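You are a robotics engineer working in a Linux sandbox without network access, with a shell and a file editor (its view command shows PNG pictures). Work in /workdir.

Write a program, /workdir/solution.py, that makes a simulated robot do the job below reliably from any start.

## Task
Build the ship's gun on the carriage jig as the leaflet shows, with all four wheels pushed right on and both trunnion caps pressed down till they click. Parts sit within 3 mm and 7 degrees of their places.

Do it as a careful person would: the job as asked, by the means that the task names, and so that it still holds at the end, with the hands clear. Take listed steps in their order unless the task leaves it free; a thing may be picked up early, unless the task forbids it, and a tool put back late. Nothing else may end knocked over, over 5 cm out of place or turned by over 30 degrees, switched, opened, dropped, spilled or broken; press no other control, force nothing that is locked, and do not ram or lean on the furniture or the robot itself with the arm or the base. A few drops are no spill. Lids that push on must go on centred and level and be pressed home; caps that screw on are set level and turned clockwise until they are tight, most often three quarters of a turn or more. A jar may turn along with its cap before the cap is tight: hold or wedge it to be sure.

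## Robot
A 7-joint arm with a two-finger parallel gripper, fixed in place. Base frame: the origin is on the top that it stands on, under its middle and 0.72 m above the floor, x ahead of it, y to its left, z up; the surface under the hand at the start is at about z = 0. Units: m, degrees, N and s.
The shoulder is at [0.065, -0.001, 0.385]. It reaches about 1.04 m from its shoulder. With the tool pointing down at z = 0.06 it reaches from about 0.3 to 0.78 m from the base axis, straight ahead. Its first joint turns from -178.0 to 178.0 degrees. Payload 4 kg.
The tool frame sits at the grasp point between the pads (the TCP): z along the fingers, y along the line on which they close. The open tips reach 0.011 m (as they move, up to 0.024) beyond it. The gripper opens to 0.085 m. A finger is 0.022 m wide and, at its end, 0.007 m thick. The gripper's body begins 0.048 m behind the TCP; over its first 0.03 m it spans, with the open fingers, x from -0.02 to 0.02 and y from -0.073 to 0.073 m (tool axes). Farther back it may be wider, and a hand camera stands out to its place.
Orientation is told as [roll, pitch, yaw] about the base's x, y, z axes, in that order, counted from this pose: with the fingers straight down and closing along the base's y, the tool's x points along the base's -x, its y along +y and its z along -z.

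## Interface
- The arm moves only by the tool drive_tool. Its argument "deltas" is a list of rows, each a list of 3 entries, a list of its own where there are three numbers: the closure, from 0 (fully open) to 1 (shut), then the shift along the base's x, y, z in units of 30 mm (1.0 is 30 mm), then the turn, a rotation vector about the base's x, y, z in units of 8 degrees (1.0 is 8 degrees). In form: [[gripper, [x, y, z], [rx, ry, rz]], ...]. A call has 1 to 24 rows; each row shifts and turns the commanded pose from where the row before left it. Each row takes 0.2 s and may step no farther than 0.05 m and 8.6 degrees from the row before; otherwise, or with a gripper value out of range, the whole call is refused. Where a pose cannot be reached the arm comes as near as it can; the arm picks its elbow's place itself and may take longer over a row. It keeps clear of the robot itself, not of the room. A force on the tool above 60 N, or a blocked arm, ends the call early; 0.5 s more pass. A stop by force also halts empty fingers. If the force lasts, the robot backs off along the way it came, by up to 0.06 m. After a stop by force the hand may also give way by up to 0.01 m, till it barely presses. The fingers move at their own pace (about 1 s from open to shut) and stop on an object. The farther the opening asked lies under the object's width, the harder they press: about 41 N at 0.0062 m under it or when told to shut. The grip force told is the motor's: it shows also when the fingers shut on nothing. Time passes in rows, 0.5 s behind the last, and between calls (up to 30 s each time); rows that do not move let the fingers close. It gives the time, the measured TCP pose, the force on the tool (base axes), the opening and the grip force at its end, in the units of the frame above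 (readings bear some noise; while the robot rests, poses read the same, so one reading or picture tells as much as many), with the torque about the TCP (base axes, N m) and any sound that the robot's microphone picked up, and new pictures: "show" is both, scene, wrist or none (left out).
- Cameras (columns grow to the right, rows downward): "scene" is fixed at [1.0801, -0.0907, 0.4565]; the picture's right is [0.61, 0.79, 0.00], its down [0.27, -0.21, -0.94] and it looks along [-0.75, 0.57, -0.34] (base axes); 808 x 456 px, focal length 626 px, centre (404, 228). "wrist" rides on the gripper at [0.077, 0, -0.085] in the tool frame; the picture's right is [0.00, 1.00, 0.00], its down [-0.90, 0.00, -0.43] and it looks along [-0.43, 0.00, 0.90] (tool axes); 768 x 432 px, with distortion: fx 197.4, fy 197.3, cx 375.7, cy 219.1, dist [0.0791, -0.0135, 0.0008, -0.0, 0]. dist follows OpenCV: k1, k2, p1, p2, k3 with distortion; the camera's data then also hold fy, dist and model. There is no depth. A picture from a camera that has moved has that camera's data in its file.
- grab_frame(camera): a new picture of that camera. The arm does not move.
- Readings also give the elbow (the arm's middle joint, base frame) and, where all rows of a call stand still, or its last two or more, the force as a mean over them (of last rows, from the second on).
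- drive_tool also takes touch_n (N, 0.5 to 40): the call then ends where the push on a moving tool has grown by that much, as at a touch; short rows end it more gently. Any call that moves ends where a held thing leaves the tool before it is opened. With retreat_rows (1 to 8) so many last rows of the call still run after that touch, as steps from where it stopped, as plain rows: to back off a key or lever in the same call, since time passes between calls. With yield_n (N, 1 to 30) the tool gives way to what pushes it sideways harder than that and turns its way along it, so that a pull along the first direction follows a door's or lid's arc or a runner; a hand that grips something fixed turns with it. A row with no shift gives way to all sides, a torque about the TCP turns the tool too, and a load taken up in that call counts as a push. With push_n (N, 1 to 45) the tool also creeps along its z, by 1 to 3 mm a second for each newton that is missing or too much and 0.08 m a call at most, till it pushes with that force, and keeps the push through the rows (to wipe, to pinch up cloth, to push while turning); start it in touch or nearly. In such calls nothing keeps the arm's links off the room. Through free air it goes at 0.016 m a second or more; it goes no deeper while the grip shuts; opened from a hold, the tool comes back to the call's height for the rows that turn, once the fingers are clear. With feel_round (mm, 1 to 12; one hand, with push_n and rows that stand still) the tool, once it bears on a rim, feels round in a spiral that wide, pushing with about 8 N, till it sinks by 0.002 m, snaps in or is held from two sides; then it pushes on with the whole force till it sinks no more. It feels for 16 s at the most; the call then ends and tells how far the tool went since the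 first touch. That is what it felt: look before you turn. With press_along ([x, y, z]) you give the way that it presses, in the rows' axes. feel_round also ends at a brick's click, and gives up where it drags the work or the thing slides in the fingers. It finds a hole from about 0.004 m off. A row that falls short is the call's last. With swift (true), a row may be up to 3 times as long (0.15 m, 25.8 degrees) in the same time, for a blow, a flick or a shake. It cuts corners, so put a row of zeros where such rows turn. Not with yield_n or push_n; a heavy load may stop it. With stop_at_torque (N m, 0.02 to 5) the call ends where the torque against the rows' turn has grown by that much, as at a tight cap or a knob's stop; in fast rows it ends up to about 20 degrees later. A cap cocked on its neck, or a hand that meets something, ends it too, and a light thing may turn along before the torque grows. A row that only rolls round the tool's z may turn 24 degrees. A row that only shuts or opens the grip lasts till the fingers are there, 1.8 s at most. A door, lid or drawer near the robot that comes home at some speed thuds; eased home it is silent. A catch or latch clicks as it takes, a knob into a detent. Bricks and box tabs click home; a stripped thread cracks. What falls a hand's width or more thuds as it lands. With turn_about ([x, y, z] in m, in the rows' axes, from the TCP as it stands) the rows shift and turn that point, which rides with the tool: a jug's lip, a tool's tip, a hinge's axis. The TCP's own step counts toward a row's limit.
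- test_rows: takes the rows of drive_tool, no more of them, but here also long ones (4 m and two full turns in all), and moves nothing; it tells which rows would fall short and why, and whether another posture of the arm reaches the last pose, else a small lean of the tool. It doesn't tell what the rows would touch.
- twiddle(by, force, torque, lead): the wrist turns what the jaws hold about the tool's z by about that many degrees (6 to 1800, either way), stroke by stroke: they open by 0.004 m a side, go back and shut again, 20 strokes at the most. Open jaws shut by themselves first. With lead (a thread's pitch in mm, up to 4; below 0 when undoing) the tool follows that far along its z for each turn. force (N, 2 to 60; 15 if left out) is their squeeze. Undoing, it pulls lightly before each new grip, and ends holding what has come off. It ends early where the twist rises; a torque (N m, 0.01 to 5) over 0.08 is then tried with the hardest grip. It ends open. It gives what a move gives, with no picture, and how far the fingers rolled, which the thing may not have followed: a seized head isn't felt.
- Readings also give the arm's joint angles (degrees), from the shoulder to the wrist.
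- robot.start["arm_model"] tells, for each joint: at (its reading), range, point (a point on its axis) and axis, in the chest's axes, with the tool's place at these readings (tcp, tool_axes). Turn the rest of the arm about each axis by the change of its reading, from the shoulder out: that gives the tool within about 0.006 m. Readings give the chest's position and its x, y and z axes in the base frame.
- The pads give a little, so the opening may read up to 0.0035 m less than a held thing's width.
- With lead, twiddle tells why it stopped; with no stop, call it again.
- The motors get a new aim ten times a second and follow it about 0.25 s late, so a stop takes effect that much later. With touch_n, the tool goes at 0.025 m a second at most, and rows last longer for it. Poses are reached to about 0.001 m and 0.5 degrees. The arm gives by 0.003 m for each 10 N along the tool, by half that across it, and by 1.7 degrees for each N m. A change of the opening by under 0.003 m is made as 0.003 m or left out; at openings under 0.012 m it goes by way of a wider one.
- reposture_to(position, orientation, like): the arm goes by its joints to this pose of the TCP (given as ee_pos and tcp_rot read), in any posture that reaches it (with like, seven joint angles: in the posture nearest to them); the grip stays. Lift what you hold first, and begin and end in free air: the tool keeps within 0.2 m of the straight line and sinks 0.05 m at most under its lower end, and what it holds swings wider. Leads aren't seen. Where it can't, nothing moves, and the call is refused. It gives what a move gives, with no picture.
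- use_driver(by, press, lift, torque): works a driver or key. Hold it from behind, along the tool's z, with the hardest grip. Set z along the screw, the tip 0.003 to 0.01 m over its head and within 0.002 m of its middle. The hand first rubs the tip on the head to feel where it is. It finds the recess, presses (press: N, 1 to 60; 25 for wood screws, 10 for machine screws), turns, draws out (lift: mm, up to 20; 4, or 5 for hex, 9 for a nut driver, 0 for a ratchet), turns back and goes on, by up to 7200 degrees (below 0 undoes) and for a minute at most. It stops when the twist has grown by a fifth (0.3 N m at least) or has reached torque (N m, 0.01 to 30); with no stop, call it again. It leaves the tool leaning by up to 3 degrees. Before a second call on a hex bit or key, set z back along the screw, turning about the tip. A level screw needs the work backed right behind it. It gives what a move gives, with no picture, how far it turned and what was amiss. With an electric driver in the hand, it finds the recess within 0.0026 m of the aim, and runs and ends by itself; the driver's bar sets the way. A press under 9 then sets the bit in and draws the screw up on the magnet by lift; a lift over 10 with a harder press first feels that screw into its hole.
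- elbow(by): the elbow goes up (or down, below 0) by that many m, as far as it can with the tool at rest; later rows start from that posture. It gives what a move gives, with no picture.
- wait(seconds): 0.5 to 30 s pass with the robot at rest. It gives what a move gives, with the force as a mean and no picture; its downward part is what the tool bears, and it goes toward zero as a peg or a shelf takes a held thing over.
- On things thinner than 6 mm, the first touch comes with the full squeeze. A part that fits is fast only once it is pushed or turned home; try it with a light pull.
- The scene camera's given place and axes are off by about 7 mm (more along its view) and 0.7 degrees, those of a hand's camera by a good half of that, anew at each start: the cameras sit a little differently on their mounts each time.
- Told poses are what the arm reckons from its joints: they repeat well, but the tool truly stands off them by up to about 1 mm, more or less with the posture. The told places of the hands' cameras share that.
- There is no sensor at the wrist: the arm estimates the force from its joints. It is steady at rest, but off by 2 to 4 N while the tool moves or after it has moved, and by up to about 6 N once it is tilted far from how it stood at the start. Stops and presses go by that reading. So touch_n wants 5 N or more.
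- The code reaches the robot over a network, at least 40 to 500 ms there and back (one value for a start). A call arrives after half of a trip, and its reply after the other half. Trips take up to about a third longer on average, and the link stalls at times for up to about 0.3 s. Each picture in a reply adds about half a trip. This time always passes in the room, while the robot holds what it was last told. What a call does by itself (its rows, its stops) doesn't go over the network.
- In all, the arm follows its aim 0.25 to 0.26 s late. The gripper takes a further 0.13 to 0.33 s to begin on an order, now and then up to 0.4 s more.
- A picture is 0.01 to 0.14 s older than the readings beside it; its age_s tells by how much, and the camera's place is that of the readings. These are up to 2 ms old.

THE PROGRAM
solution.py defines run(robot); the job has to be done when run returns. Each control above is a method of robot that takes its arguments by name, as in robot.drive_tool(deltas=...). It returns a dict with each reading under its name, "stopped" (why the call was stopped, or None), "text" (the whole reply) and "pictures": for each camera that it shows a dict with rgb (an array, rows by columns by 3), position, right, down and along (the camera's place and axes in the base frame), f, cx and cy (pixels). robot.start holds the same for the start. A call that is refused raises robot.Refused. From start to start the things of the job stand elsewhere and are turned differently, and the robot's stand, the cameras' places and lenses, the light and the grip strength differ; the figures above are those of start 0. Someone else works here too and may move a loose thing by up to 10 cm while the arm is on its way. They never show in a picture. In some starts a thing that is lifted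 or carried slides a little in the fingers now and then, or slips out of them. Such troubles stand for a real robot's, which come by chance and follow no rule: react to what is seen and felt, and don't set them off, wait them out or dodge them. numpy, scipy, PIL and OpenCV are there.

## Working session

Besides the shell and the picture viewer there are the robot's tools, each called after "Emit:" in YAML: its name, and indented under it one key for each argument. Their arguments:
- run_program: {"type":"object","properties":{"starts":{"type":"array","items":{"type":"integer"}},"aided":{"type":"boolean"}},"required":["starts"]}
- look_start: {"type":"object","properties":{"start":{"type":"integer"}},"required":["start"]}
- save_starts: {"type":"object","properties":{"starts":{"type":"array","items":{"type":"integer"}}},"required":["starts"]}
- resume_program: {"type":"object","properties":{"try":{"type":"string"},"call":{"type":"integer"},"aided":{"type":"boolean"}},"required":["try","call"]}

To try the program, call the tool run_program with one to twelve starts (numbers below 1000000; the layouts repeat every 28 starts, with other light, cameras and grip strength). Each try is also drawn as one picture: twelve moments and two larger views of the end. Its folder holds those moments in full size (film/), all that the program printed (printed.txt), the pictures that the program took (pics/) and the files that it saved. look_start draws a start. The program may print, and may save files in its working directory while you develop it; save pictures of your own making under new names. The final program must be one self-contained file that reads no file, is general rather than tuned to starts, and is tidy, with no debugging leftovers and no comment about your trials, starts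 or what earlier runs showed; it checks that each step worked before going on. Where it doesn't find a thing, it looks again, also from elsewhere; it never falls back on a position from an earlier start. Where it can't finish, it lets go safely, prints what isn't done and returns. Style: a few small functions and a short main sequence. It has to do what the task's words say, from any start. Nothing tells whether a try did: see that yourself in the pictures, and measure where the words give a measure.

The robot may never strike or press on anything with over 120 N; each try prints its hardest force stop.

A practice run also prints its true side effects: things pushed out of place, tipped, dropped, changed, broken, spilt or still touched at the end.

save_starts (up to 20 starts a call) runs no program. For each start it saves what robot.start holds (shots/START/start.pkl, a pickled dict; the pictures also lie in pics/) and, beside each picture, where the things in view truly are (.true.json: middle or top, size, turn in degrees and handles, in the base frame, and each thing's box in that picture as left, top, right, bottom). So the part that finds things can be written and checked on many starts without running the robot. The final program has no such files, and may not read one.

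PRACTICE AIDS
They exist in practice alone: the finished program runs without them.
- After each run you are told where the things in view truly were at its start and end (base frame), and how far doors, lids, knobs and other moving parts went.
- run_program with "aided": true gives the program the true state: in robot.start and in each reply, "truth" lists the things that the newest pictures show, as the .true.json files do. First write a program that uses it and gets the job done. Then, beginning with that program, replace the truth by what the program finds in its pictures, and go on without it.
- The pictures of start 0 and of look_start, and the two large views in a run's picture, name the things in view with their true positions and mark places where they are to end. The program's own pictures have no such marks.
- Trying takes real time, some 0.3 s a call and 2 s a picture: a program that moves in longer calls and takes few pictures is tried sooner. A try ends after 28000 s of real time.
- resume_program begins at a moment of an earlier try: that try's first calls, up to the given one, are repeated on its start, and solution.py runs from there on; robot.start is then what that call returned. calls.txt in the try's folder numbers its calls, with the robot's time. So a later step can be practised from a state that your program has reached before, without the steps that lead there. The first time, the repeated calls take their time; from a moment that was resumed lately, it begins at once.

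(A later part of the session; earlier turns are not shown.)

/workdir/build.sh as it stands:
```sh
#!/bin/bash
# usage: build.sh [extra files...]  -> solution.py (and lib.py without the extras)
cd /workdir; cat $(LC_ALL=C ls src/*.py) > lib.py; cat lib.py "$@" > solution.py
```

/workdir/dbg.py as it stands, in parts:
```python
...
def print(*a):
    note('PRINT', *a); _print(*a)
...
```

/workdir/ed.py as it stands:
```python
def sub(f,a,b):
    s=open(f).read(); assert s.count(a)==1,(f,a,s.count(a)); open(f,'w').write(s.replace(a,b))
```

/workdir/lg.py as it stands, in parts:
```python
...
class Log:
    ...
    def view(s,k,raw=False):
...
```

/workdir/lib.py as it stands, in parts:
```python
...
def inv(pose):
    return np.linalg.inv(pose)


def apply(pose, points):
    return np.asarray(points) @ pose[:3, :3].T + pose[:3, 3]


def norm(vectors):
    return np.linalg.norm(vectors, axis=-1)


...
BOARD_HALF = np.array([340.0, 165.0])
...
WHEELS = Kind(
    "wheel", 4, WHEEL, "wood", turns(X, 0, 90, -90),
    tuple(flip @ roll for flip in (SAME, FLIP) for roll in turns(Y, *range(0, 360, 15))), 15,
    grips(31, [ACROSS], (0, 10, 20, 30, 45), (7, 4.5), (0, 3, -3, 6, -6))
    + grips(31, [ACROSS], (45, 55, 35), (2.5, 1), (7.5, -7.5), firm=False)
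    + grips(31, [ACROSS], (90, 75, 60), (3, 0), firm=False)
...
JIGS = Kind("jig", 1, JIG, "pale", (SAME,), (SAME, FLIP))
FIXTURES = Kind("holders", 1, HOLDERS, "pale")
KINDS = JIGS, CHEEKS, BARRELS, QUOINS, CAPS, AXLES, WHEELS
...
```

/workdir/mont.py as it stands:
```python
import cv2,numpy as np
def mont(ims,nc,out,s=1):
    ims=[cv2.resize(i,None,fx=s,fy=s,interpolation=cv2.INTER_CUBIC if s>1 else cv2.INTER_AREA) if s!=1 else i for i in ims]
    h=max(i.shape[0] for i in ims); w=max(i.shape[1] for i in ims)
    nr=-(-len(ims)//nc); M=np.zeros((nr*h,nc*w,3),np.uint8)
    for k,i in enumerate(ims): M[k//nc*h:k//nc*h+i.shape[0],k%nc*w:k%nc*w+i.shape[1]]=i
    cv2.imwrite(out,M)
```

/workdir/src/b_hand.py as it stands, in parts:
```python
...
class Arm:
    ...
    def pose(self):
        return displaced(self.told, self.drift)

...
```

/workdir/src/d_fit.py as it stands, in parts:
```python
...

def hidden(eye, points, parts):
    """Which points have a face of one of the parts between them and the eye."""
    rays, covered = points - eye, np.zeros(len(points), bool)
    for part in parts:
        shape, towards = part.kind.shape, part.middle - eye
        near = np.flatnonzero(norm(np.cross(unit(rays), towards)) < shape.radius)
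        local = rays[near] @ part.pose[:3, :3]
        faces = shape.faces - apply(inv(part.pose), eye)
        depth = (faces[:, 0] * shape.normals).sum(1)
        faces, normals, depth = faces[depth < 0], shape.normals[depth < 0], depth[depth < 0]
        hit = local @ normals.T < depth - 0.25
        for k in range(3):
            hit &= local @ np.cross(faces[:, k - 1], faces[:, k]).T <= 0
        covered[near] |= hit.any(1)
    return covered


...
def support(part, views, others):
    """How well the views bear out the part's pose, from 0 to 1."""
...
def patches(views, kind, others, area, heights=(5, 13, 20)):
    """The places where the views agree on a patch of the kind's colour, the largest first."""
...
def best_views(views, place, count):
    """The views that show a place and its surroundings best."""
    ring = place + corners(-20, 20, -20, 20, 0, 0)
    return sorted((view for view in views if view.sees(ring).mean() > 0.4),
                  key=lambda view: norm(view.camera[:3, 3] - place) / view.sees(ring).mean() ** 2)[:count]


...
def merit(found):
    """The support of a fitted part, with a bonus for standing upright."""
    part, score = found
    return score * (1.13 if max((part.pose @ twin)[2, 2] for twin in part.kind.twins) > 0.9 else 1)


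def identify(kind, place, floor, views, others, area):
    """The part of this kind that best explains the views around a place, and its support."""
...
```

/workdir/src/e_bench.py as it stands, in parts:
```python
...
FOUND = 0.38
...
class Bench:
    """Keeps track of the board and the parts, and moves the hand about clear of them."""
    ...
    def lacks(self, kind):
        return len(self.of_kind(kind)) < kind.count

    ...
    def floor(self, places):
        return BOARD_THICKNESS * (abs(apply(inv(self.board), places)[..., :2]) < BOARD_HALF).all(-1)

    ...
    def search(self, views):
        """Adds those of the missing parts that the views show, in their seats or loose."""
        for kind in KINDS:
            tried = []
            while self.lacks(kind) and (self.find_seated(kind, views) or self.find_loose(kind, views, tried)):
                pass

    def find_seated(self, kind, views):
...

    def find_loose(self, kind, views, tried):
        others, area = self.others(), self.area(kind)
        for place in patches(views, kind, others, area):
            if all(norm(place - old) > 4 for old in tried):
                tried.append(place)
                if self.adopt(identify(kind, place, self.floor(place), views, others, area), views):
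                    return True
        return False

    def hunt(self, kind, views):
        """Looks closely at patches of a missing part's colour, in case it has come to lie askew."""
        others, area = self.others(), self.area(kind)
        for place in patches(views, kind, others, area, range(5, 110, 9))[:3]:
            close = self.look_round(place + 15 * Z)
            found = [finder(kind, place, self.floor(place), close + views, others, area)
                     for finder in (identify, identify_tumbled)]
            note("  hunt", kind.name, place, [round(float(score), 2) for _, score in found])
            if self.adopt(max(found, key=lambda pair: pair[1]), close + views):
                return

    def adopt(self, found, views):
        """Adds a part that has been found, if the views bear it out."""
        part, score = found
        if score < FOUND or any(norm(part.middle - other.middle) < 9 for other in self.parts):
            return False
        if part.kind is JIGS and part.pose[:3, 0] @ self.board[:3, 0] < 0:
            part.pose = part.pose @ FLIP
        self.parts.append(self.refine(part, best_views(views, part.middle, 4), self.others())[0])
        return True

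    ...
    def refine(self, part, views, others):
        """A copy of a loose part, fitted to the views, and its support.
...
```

View /workdir/v/a.png

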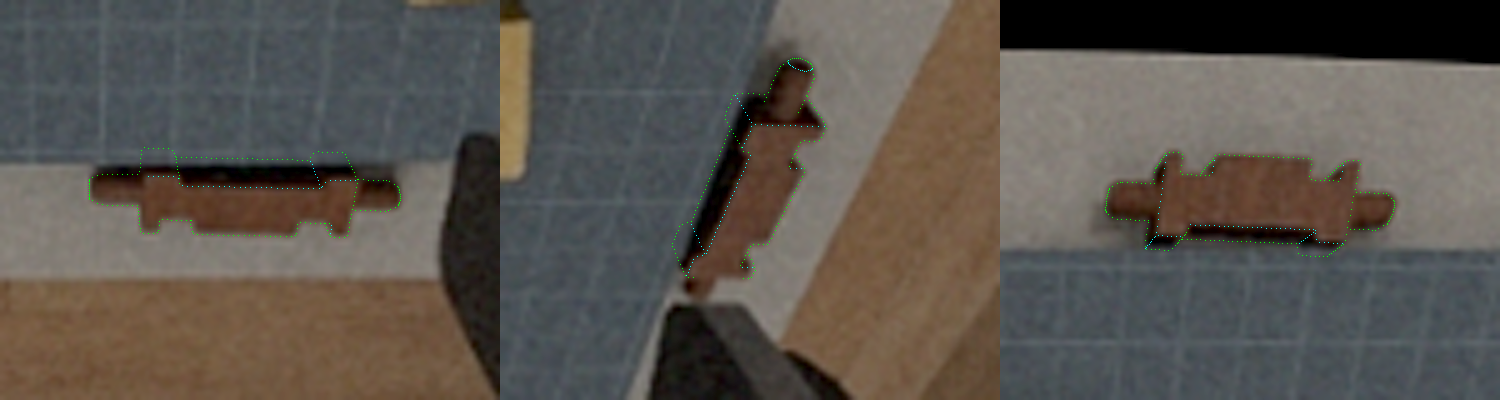

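```bash
cd /workdir; export OMP_NUM_THREADS=1 OPENBLAS_NUM_THREADS=1; grep -n "BOARD_HALF\b.*=\|BOARD_THICKNESS.*=" src/*.py | head -3; python3 - <<'E'
from ed import sub
d='src/d_fit.py'; e='src/e_bench.py'
sub(d,'''def hidden(eye, points, parts):
    """Which points have a face of one of the parts between them and the eye."""
    rays, covered = points - eye, np.zeros(len(points), bool)
    for part in parts:
''','''def behind_board(eye, points, board):
    """Which points lie beside the board, and so low that its edge hides them from the eye."""
    eye, points = apply(inv(board), eye), apply(inv(board), points)
    crossings = points + (eye - points) * points[:, 2:].clip(None, 0) / (points[:, 2:] - eye[2])
    return (abs(crossings[:, :2]) < BOARD_HALF).all(1) & (abs(points[:, :2]) > BOARD_HALF).any(1)


def hidden(eye, points, parts):
    """Which points have a face of one of the parts between them and the eye."""
    rays, covered = points - eye, np.zeros(len(points), bool)
    for part in parts:
        if part.kind is FIXTURES:
            covered |= behind_board(eye, points, part.pose)
''')
sub(e,'''            tried = []
            while self.lacks(kind) and (self.find_seated(kind, views) or self.find_loose(kind, views, tried)):
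''','''            while self.lacks(kind) and (self.find_seated(kind, views) or self.find_loose(kind, views)):
''')
s=open(e).read()
a=s.index('    def find_loose'); b=s.index('    def hunt')
s=s[:a]+'''    def find_loose(self, kind, views):
        others, area = self.others(), self.area(kind)
        found = [identify(kind, place, self.floor(place), views, others, area)
                 for place in patches(views, kind, others, area)[:8]]
        return any([self.adopt(pair, views) for pair in sorted(found, key=merit, reverse=True) if self.lacks(kind)])

'''+s[b:]
open(e,'w').write(s)
sub(e,'''        """Adds a part that has been found, if the views bear it out."""
        part, score = found
        if score < FOUND or any(norm(part.middle - other.middle) < 9 for other in self.parts):
            return False
''','''        """Adds a part that has been found, if the views bear it out better than any other in its place."""
        part, score = found
        if merit(found) < FOUND:
            return False
        views = best_views(views, part.middle, 4)
        for other in [other for other in self.parts if norm(part.middle - other.middle) < 9]:
            if other.seat or other.kind in (JIGS, part.kind) or support(other, views, self.others(other)) > 0.85 * score:
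                return False
            self.parts.remove(other)
''')
sub(e,'''self.refine(part, best_views(views, part.middle, 4), self.others())[0])''','''self.refine(part, views, self.others())[0])''')
sub(d,'''    part, score = found
    return score * (1.13 if max((part.pose @ twin)[2, 2] for twin in part.kind.twins) > 0.9 else 1)''','''    part, score = found
    return score * (1.13 if part and max((part.pose @ twin)[2, 2] for twin in part.kind.twins) > 0.9 else 1)''')
E
./build.sh dbg.py
cat > t_surv.py <<'E'
from lg import *
import time
TN={'axletree':'axletree','cheek':'carriage cheek','wheel':'carriage wheel','quoin':'quoin','barrel':'gun barrel','trunnion cap':'trunnion cap','jig':'carriage jig'}
for run in sys.argv[1:]:
    L=Log(run); n=next(k for k,h in enumerate(L.shots) if h['parts'])
    vs=[L.view(k) for k in range(n)]
    B=Bench.__new__(Bench); B.board=L.board; B.parts=[]; B.clicked=set(); t=time.process_time()
    B.search(vs)
    T={}
    for h in L.shots[:n]:
        for q in h['truth'] or []: T[(q['name'],tuple(np.round(np.array(q['centre'])*200)))]=q
    bad=[]
    for p in B.parts:
        q=min((q for q in T.values() if q['name']==TN[p.kind.name]),key=lambda q:norm(np.array(q['centre'])*1000-p.middle),default=None)
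        err=norm(np.array(q['centre'])*1000-p.middle) if q else 0
        tilt=np.degrees(np.arccos(np.clip(p.pose[2,2],-1,1)))
        if err>4 or (q and p.kind is not WHEELS and abs(tilt-q['tilt'])>15): bad.append((p.kind.name,round(err,1),round(tilt),q['tilt']))
    print(run,n,'cpu',round(time.process_time()-t),'missing',[k.name for k in KINDS if B.lacks(k)],bad,flush=True)
E
R=($(ls runs | grep -E "^02[58]_")); (python3 t_surv.py ${R[@]:0:11} > /tmp/a1 2>&1 & python3 t_surv.py ${R[@]:11} > /tmp/a2 2>&1; wait); cat /tmp/a1 /tmp/a2
```

```text
src/a_geom.py:225:BOARD_HALF = np.array([340.0, 165.0])
src/a_geom.py:226:BOARD_THICKNESS = 9.0
025_start1 11 cpu 24 missing [] []
025_start10 10 cpu 23 missing [] []
025_start14 11 cpu 24 missing [] []
025_start15 11 cpu 33 missing [] []
025_start17 11 cpu 27 missing [] []
025_start19 11 cpu 25 missing [] []
025_start2 11 cpu 27 missing [] []
025_start3 11 cpu 26 missing [] []
025_start5 11 cpu 26 missing [] []
025_start9 11 cpu 23 missing [] []
028_start28 11 cpu 25 missing [] []
028_start32 11 cpu 23 missing [] []
028_start34 10 cpu 24 missing [] []
028_start35 11 cpu 24 missing [] []
028_start36 10 cpu 27 missing [] []
028_start39 11 cpu 27 missing [] []
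028_start40 11 cpu 26 missing [] []
028_start41 11 cpu 26 missing [] []
028_start44 11 cpu 25 missing [] []
028_start46 11 cpu 27 missing [] []
028_start48 11 cpu 24 missing [] []
028_start49 10 cpu 24 missing [] []
```

```bash
cd /workdir; python3 - <<'E'
import re,glob,numpy as np
for f in sorted(glob.glob('runs/02[58]_*/x_notes.txt')):
    kind=None
    for l in open(f):
        m=re.search(r'picked (\D+) \[',l)
        if m: kind=m.group(1)
        m=re.search(r'slid \[(.*?)\] (\S+) wide \[(.*?)\] (\S+) TRUE \[(.*?)\]',l)
        if m:
            a,s,w,t,T=[np.array(g.split(),float) for g in m.groups()]
            used = w if t[0]>max(1.5*s[0],0.38) else a
            e=np.linalg.norm(T[:3]-used[:3]); ew=np.linalg.norm(T[:3]-w[:3]); ea=np.linalg.norm(T[:3]-a[:3])
            if e>2.2 or t[0]>1.2*s[0] or s[0]<0.3: print(f[5:-12],l[:9],kind,'err used %.1f slid %.1f wide %.1f'%(e,ea,ew),s,t,'wide rot',w[4],'T',T)
E
```

```text
025_start1 352 p112  trunnion cap err used 1.0 slid 1.0 wide 4.0 [0.66] [0.83] wide rot -8.4 T [ 0.   0.1 -0.8  0.7]
025_start1 404 p127  trunnion cap err used 0.7 slid 0.7 wide 5.1 [0.58] [0.83] wide rot -10.5 T [ 0.2  0.2 -0.4  0.7]
025_start14 516 p169  trunnion cap err used 2.7 slid 3.1 wide 2.7 [0.03] [0.4] wide rot 13.6 T [  2.3   0.6   1.6 -21.7]
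025_start15 289 p92   barrel err used 2.0 slid 2.0 wide 0.7 [0.46] [0.56] wide rot 4.1 T [ 0.4 -0.3  4.   3.7]
025_start17 331 p105  barrel err used 6.5 slid 6.5 wide 0.9 [0.12] [0.24] wide rot 4.9 T [4.4 0.6 6.2 5.9]
025_start17 333 p106  barrel err used 5.4 slid 5.4 wide 2.5 [0.14] [0.23] wide rot 3.6 T [4.4 0.6 5.6 5.8]
025_start19 381 p118  trunnion cap err used 2.1 slid 2.1 wide 2.8 [0.48] [0.61] wide rot -9.8 T [ 1.6 -0.3 -2.7  9.9]
025_start19 383 p119  trunnion cap err used 1.4 slid 1.4 wide 0.7 [0.55] [0.7] wide rot -8.5 T [ 0.9  0.2 -0.8  9.7]
025_start2 341 p106  barrel err used 1.3 slid 1.3 wide 0.5 [0.38] [0.52] wide rot -7.3 T [-0.7  0.1  7.3  9. ]
025_start2 343 p107  barrel err used 2.9 slid 2.9 wide 1.8 [0.49] [0.5] wide rot -4.7 T [-0.4 -0.8  1.8  8.9]
025_start5 311 p94   barrel err used 2.6 slid 2.6 wide 2.6 [0.54] [0.59] wide rot -2.7 T [1.9 0.4 1.6 3.7]
025_start5 313 p95   barrel err used 3.3 slid 3.3 wide 3.1 [0.51] [0.5] wide rot -0.4 T [ 1.5 -0.4 -1.5  3.8]
025_start5 342 p102  trunnion cap err used 1.6 slid 1.6 wide 2.0 [0.45] [0.6] wide rot 4.3 T [-0.2 -0.6 -0.3 -0.3]
028_start28 151 p48   wheel err used 0.8 slid 1.1 wide 0.8 [0.28] [0.65] wide rot -9.9 T [-1.  -0.2  0.6 10. ]
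028_start28 287 p92   barrel err used 4.7 slid 4.7 wide 0.7 [0.34] [0.47] wide rot -9.7 T [-0.4 -0.  10.7 10.8]
028_start28 289 p93   barrel err used 3.9 slid 3.9 wide 1.5 [0.32] [0.37] wide rot -6.5 T [-0.  -0.2  4.2  9.7]
028_start28 312 p100  trunnion cap err used 2.2 slid 2.2 wide 2.4 [0.65] [0.59] wide rot 1.6 T [ 0.3  0.  -0.  -0.4]
028_start35 296 p92   barrel err used 1.2 slid 1.8 wide 1.2 [0.34] [0.57] wide rot -9.9 T [-0.7 -0.7 10.  13. ]
028_start39 122 p39   cheek err used 3.7 slid 3.7 wide 11.0 [0.46] [0.26] wide rot 2.9 T [-0.7  0.2 15.7  1.9]
028_start39 519 p167  trunnion cap err used 2.4 slid 2.4 wide 2.4 [0.86] [0.86] wide rot -2.4 T [-0.1  0.1 -0.3  0.8]
028_start40 307 p99   barrel err used 2.0 slid 5.8 wide 2.0 [0.33] [0.55] wide rot -11.4 T [ 1.1 -0.2 11.4 12.2]
028_start41 291 p92   barrel err used 11.8 slid 11.8 wide 5.9 [0.26] [0.35] wide rot -7.7 T [ 4.3  1.3 11.4 12.6]
028_start41 293 p93   barrel err used 11.4 slid 11.4 wide 4.4 [0.22] [0.34] wide rot -9.1 T [ 4.   1.5 10.8 11.6]
028_start41 425 p135  trunnion cap err used 1.0 slid 1.0 wide 4.0 [0.62] [0.79] wide rot -5.5 T [ 0.3 -0.2 -0.6 -0.3]
028_start49 320 p99   trunnion cap err used 2.6 slid 2.6 wide 2.9 [0.61] [0.7] wide rot 0.0 T [ 0.7 -0.3 -0.3 -0.4]
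```

```bash
cd /workdir; export OMP_NUM_THREADS=1 OPENBLAS_NUM_THREADS=1; python3 - <<'E'
from lg import *
for run,k in (('028_start39',101),('028_start41',94),('028_start34',25)):
    L=Log(run)
    print(run,[(t['name'][-6:],np.round(np.array(t['centre'])*1000).tolist(),t['yaw'],t['tilt']) for t in L.shots[k]['truth'] if t['name'] in('gun barrel','carriage jig','axletree')])
E
grep -h "check barrel" runs/02[58]_*/x_notes.txt | grep -v "seated 0.0" | awk '{$1="";$2="";print}' | sort -k11 | cut -c1-100 | head -60; for s in 39 49 28; do echo == $s; grep -v "seated 0.00" runs/028_start$s/x_notes.txt | grep -E "PRINT|plan|regrip|lost|rival|hunt|drag|\['jig" | awk '/slipped|not in its/{f=1} f' | cut -c1-190|head -24; done
```

```text
028_start39 [('letree', [305.0, 356.0, 44.0], -90.0, 0), ('letree', [305.0, 444.0, 44.0], 90.0, 0), ('barrel', [304.0, 430.0, 87.0], 90.0, 0), ('ge jig', [305.0, 400.0, 27.0], 90.0, 0)]
028_start41 [('letree', [255.0, 406.0, 44.0], 90.0, 0), ('letree', [255.0, 494.0, 44.0], 90.0, 0), ('barrel', [257.0, 479.0, 87.0], 90.0, 1), ('ge jig', [255.0, 450.0, 27.0], 90.0, 0)]
028_start34 [('letree', [205.0, 494.0, 44.0], -90.0, 0), ('letree', [207.0, 406.0, 45.0], 90.0, 4), ('barrel', [160.0, 674.0, 28.0], 90.0, 0), ('ge jig', [205.0, 450.0, 27.0], 90.0, 0)]
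  check barrel [ 0.4 -0.4 0.0 0.4 0.2 -0.0] apart 0.74 seated 0.31 free 0.37
  check barrel [ 0.3 -0.1 0.1 -0.7 -0.2 -0.3] apart 0.93 seated 0.36 free 0.45
  check barrel [ 0.5 -0.2 0.2 0.3 -0.2 -0.3] apart 0.99 seated 0.40 free 0.50
  check barrel [ 0.3 -0.2 0.1 -2.1 -0.1 -0.1] apart 1.07 seated 0.42 free 0.47
  check barrel [ 1.0 -0.0 0.2 0.7 -0.1 0.1] apart 1.09 seated 0.39 free 0.46
  check barrel [ 0.3 -0.6 0.2 -1.2 0.1 0.0] apart 1.11 seated 0.36 free 0.44
  check barrel [ 0.3 -0.4 0.2 -1.8 -0.1 0.1] apart 1.13 seated 0.42 free 0.51
  check barrel [ 0.3 0.1 -0.4 -1.7 -0.1 0.4] apart 1.20 seated 0.32 free 0.40
  check barrel [ 0.2 -0.3 -0.3 1.3 0.2 -0.3] apart 1.23 seated 0.39 free 0.39
  check barrel [ 1.0 -0.2 0.2 1.3 -0.2 0.2] apart 1.32 seated 0.33 free 0.42
  check barrel [ 0.9 0.5 0.3 -1.0 -0.2 -0.0] apart 1.33 seated 0.30 free 0.44
  check barrel [ 0.5 -0.1 0.4 -1.9 -0.1 -0.1] apart 1.35 seated 0.42 free 0.46
  check barrel [ 0.7 -0.0 0.3 -2.0 -0.1 0.4] apart 1.41 seated 0.40 free 0.51
  check barrel [ 0.5 0.0 0.8 -0.1 0.1 -0.6] apart 1.43 seated 0.27 free 0.42
  check barrel [ 1.0 0.0 0.3 1.3 -0.3 -0.3] apart 1.53 seated 0.31 free 0.42
  check barrel [ 0.2 0.3 0.3 -2.8 -0.2 -0.3] apart 1.57 seated 0.41 free 0.48
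  check barrel [ 1.2 0.1 0.0 1.6 -0.1 0.4] apart 1.58 seated 0.23 free 0.36
  check barrel [ 0.2 -0.9 0.4 -1.3 0.3 -0.3] apart 1.60 seated 0.26 free 0.44
  check barrel [ 0.6 0.0 0.3 2.8 -0.1 -0.2] apart 1.62 seated 0.39 free 0.46
  check barrel [ 0.7 0.2 0.2 -3.0 -0.3 -0.3] apart 1.65 seated 0.40 free 0.49
  check barrel [ 0.5 -0.0 -0.4 -1.7 -0.4 -0.6] apart 1.74 seated 0.24 free 0.36
  check barrel [ 0.5 0.9 0.0 -2.5 -0.1 0.2] apart 1.77 seated 0.27 free 0.46
  check barrel [ 0.5 1.0 -0.0 -2.6 -0.1 0.2] apart 1.80 seated 0.26 free 0.45
  check barrel [ 0.8 -0.7 0.5 -2.1 0.0 -0.2] apart 1.82 seated 0.28 free 0.44
  check barrel [ 0.9 -0.5 0.1 3.0 -0.1 0.1] apart 1.84 seated 0.28 free 0.40
  check barrel [ 0.9 -0.5 0.5 2.3 -0.3 -0.1] apart 1.88 seated 0.33 free 0.47
  check barrel [ 1.2 0.4 0.4 2.1 -0.3 -0.3] apart 1.91 seated 0.33 free 0.45
  check barrel [ 0.7 -0.3 -0.0 -2.4 -0.1 -0.7] apart 1.95 seated 0.27 free 0.40
  check barrel [ 1.1 0.4 0.3 2.6 -0.2 -0.2] apart 2.00 seated 0.25 free 0.39
  check barrel [ 0.2 0.3 0.9 -2.1 0.4 0.2] apart 2.00 seated 0.35 free 0.44
  check barrel [ 0.3 -1.4 0.1 -2.2 -0.2 -0.2] apart 2.05 seated 0.21 free 0.44
  check barrel [ 1.3 0.5 0.1 1.3 -0.4 0.4] apart 2.06 seated 0.27 free 0.42
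  check barrel [ 0.6 -0.9 0.3 2.3 -0.1 -0.4] apart 2.06 seated 0.37 free 0.50
  check barrel [ 0.6 0.3 0.3 -2.5 -0.3 0.7] apart 2.12 seated 0.27 free 0.46
  check barrel [ 1.0 0.2 0.3 -0.9 -0.5 0.7] apart 2.13 seated 0.25 free 0.45
  check barrel [ 1.3 -0.3 0.1 2.1 -0.3 0.6] apart 2.24 seated 0.22 free 0.36
  check barrel [ 1.3 0.2 0.3 3.5 -0.5 0.0] apart 2.27 seated 0.35 free 0.45
  check barrel [ 0.9 -0.9 0.3 1.6 -0.2 0.5] apart 2.32 seated 0.21 free 0.43
  check barrel [ 0.9 1.3 0.3 2.5 -0.2 0.2] apart 2.33 seated 0.14 free 0.43
  check barrel [ 0.6 -1.6 -0.4 -0.5 0.3 -0.3] apart 2.34 seated 0.19 free 0.37
  check barrel [ 1.2 0.3 0.3 3.9 -0.2 -0.3] apart 2.38 seated 0.35 free 0.45
  check barrel [ 0.8 -1.4 0.1 1.2 -0.1 -0.5] apart 2.52 seated 0.25 free 0.44
  check barrel [ 0.1 -1.7 0.3 1.4 -0.5 -0.2] apart 2.53 seated 0.17 free 0.45
  check barrel [ 0.8 1.2 0.2 -3.1 -0.3 0.4] apart 2.57 seated 0.16 free 0.45
  check barrel [-0.2 0.5 0.4 -4.1 -0.1 -0.4] apart 2.38 seated 0.31 free 0.37
== 39
330 p102 PRINT the barrel is not in its place
351 p112 ['jig', 'cheek*', 'cheek*', 'barrel', 'quoin*', 'trunnion cap', 'trunnion cap', 'axletree*', 'axletree*', 'wheel*', 'wheel*', 'wheel*', 'wheel*']
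351 p112 plan barrel 1.37 [ 59.5   0.0 -15.4   0.0   0.0 180.0] 40.50 40.50
366 p116 PRINT the barrel slipped out of the fingers
388 p126   lost cheek 0.09
396 p130 ['jig', 'cheek*', 'quoin*', 'trunnion cap', 'trunnion cap', 'axletree*', 'axletree*', 'wheel*', 'wheel*', 'wheel*', 'wheel*', 'barrel*', 'cheek*']
396 p130 regrip trunnion cap 4.28 [ -6.4   0.0 -29.0   0.0  15.0   0.0] 23 23
411 p134 PRINT the trunnion cap slipped out of the fingers
433 p144 ['jig', 'cheek*', 'quoin*', 'trunnion cap', 'axletree*', 'axletree*', 'wheel*', 'wheel*', 'wheel*', 'wheel*', 'barrel*', 'cheek*', 'trunnion cap']
433 p144 regrip trunnion cap 2.84 [ -3.2   0.0 -27.7   0.0   8.0   0.0] 23 23
454 p151 plan left trunnion cap 2.91 [  0.0  -5.0 -23.8   0.0   0.0  90.0] 48 48
504 p162 regrip trunnion cap 5.09 [ -9.7   0.0 -27.9   0.0  23.0   0.0] 23 23
526 p169 plan right trunnion cap 2.91 [  0.0  -5.0 -23.8   0.0   0.0 -90.0] 48 48
533 p172   lost trunnion cap 0.19
533 p172 PRINT the trunnion cap is not where it was
564 p186 ['jig', 'cheek*', 'quoin*', 'trunnion cap*', 'axletree*', 'axletree*', 'wheel*', 'wheel*', 'wheel*', 'wheel*', 'barrel*', 'cheek*', 'trunnion cap']
564 p186 plan right trunnion cap 2.91 [  0.0  -5.0 -23.8   0.0   0.0 -90.0] 48 48
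571 p189   lost trunnion cap 0.18
571 p189 PRINT the trunnion cap is not where it was
610 p207   hunt trunnion cap [430.1 339.7  13.6] [0.51, 0.58]
610 p207 ['jig', 'cheek*', 'quoin*', 'trunnion cap*', 'axletree*', 'axletree*', 'wheel*', 'wheel*', 'wheel*', 'wheel*', 'barrel*', 'cheek*', 'trunnion cap']
610 p207 plan right trunnion cap 2.91 [  0.0  -5.0 -23.8   0.0   0.0 -90.0] 48 48
669 p222 PRINT The gun is built.
671 p222 PRINT real 1163 cpu 178 calls 671 pics 222
== 49
398 p116 PRINT the trunnion cap slipped out of the fingers
418 p125 ['jig', 'cheek*', 'cheek*', 'barrel*', 'quoin*', 'trunnion cap*', 'axletree*', 'axletree*', 'wheel*', 'wheel*', 'wheel*', 'wheel*', 'trunnion cap']
418 p125 regrip trunnion cap 2.90 [  0.0   0.0 -25.0   0.0   0.0   0.0] 18 23
425 p128   lost trunnion cap 0.00
425 p128 PRINT the trunnion cap is not where it was
445 p137 ['jig', 'cheek*', 'cheek*', 'barrel*', 'quoin*', 'trunnion cap*', 'axletree*', 'axletree*', 'wheel*', 'wheel*', 'wheel*', 'wheel*', 'trunnion cap']
445 p137 plan right trunnion cap 2.98 [  0.0  -5.0 -23.8   0.0   0.0 -90.0] 48 48
504 p152 PRINT The gun is built.
506 p152 PRINT real 1041 cpu 128 calls 506 pics 152
== 28
384 p117 PRINT the trunnion cap slipped out of the fingers
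406 p127 ['jig', 'cheek*', 'cheek*', 'barrel*', 'quoin*', 'trunnion cap*', 'axletree*', 'axletree*', 'wheel*', 'wheel*', 'wheel*', 'wheel*', 'trunnion cap']
406 p127 plan right trunnion cap 3.81 [  0.0  -5.0 -23.8   0.0   0.0 -90.0] 43 48
463 p142 PRINT The gun is built.
465 p142 PRINT real 919 cpu 121 calls 465 pics 142
```

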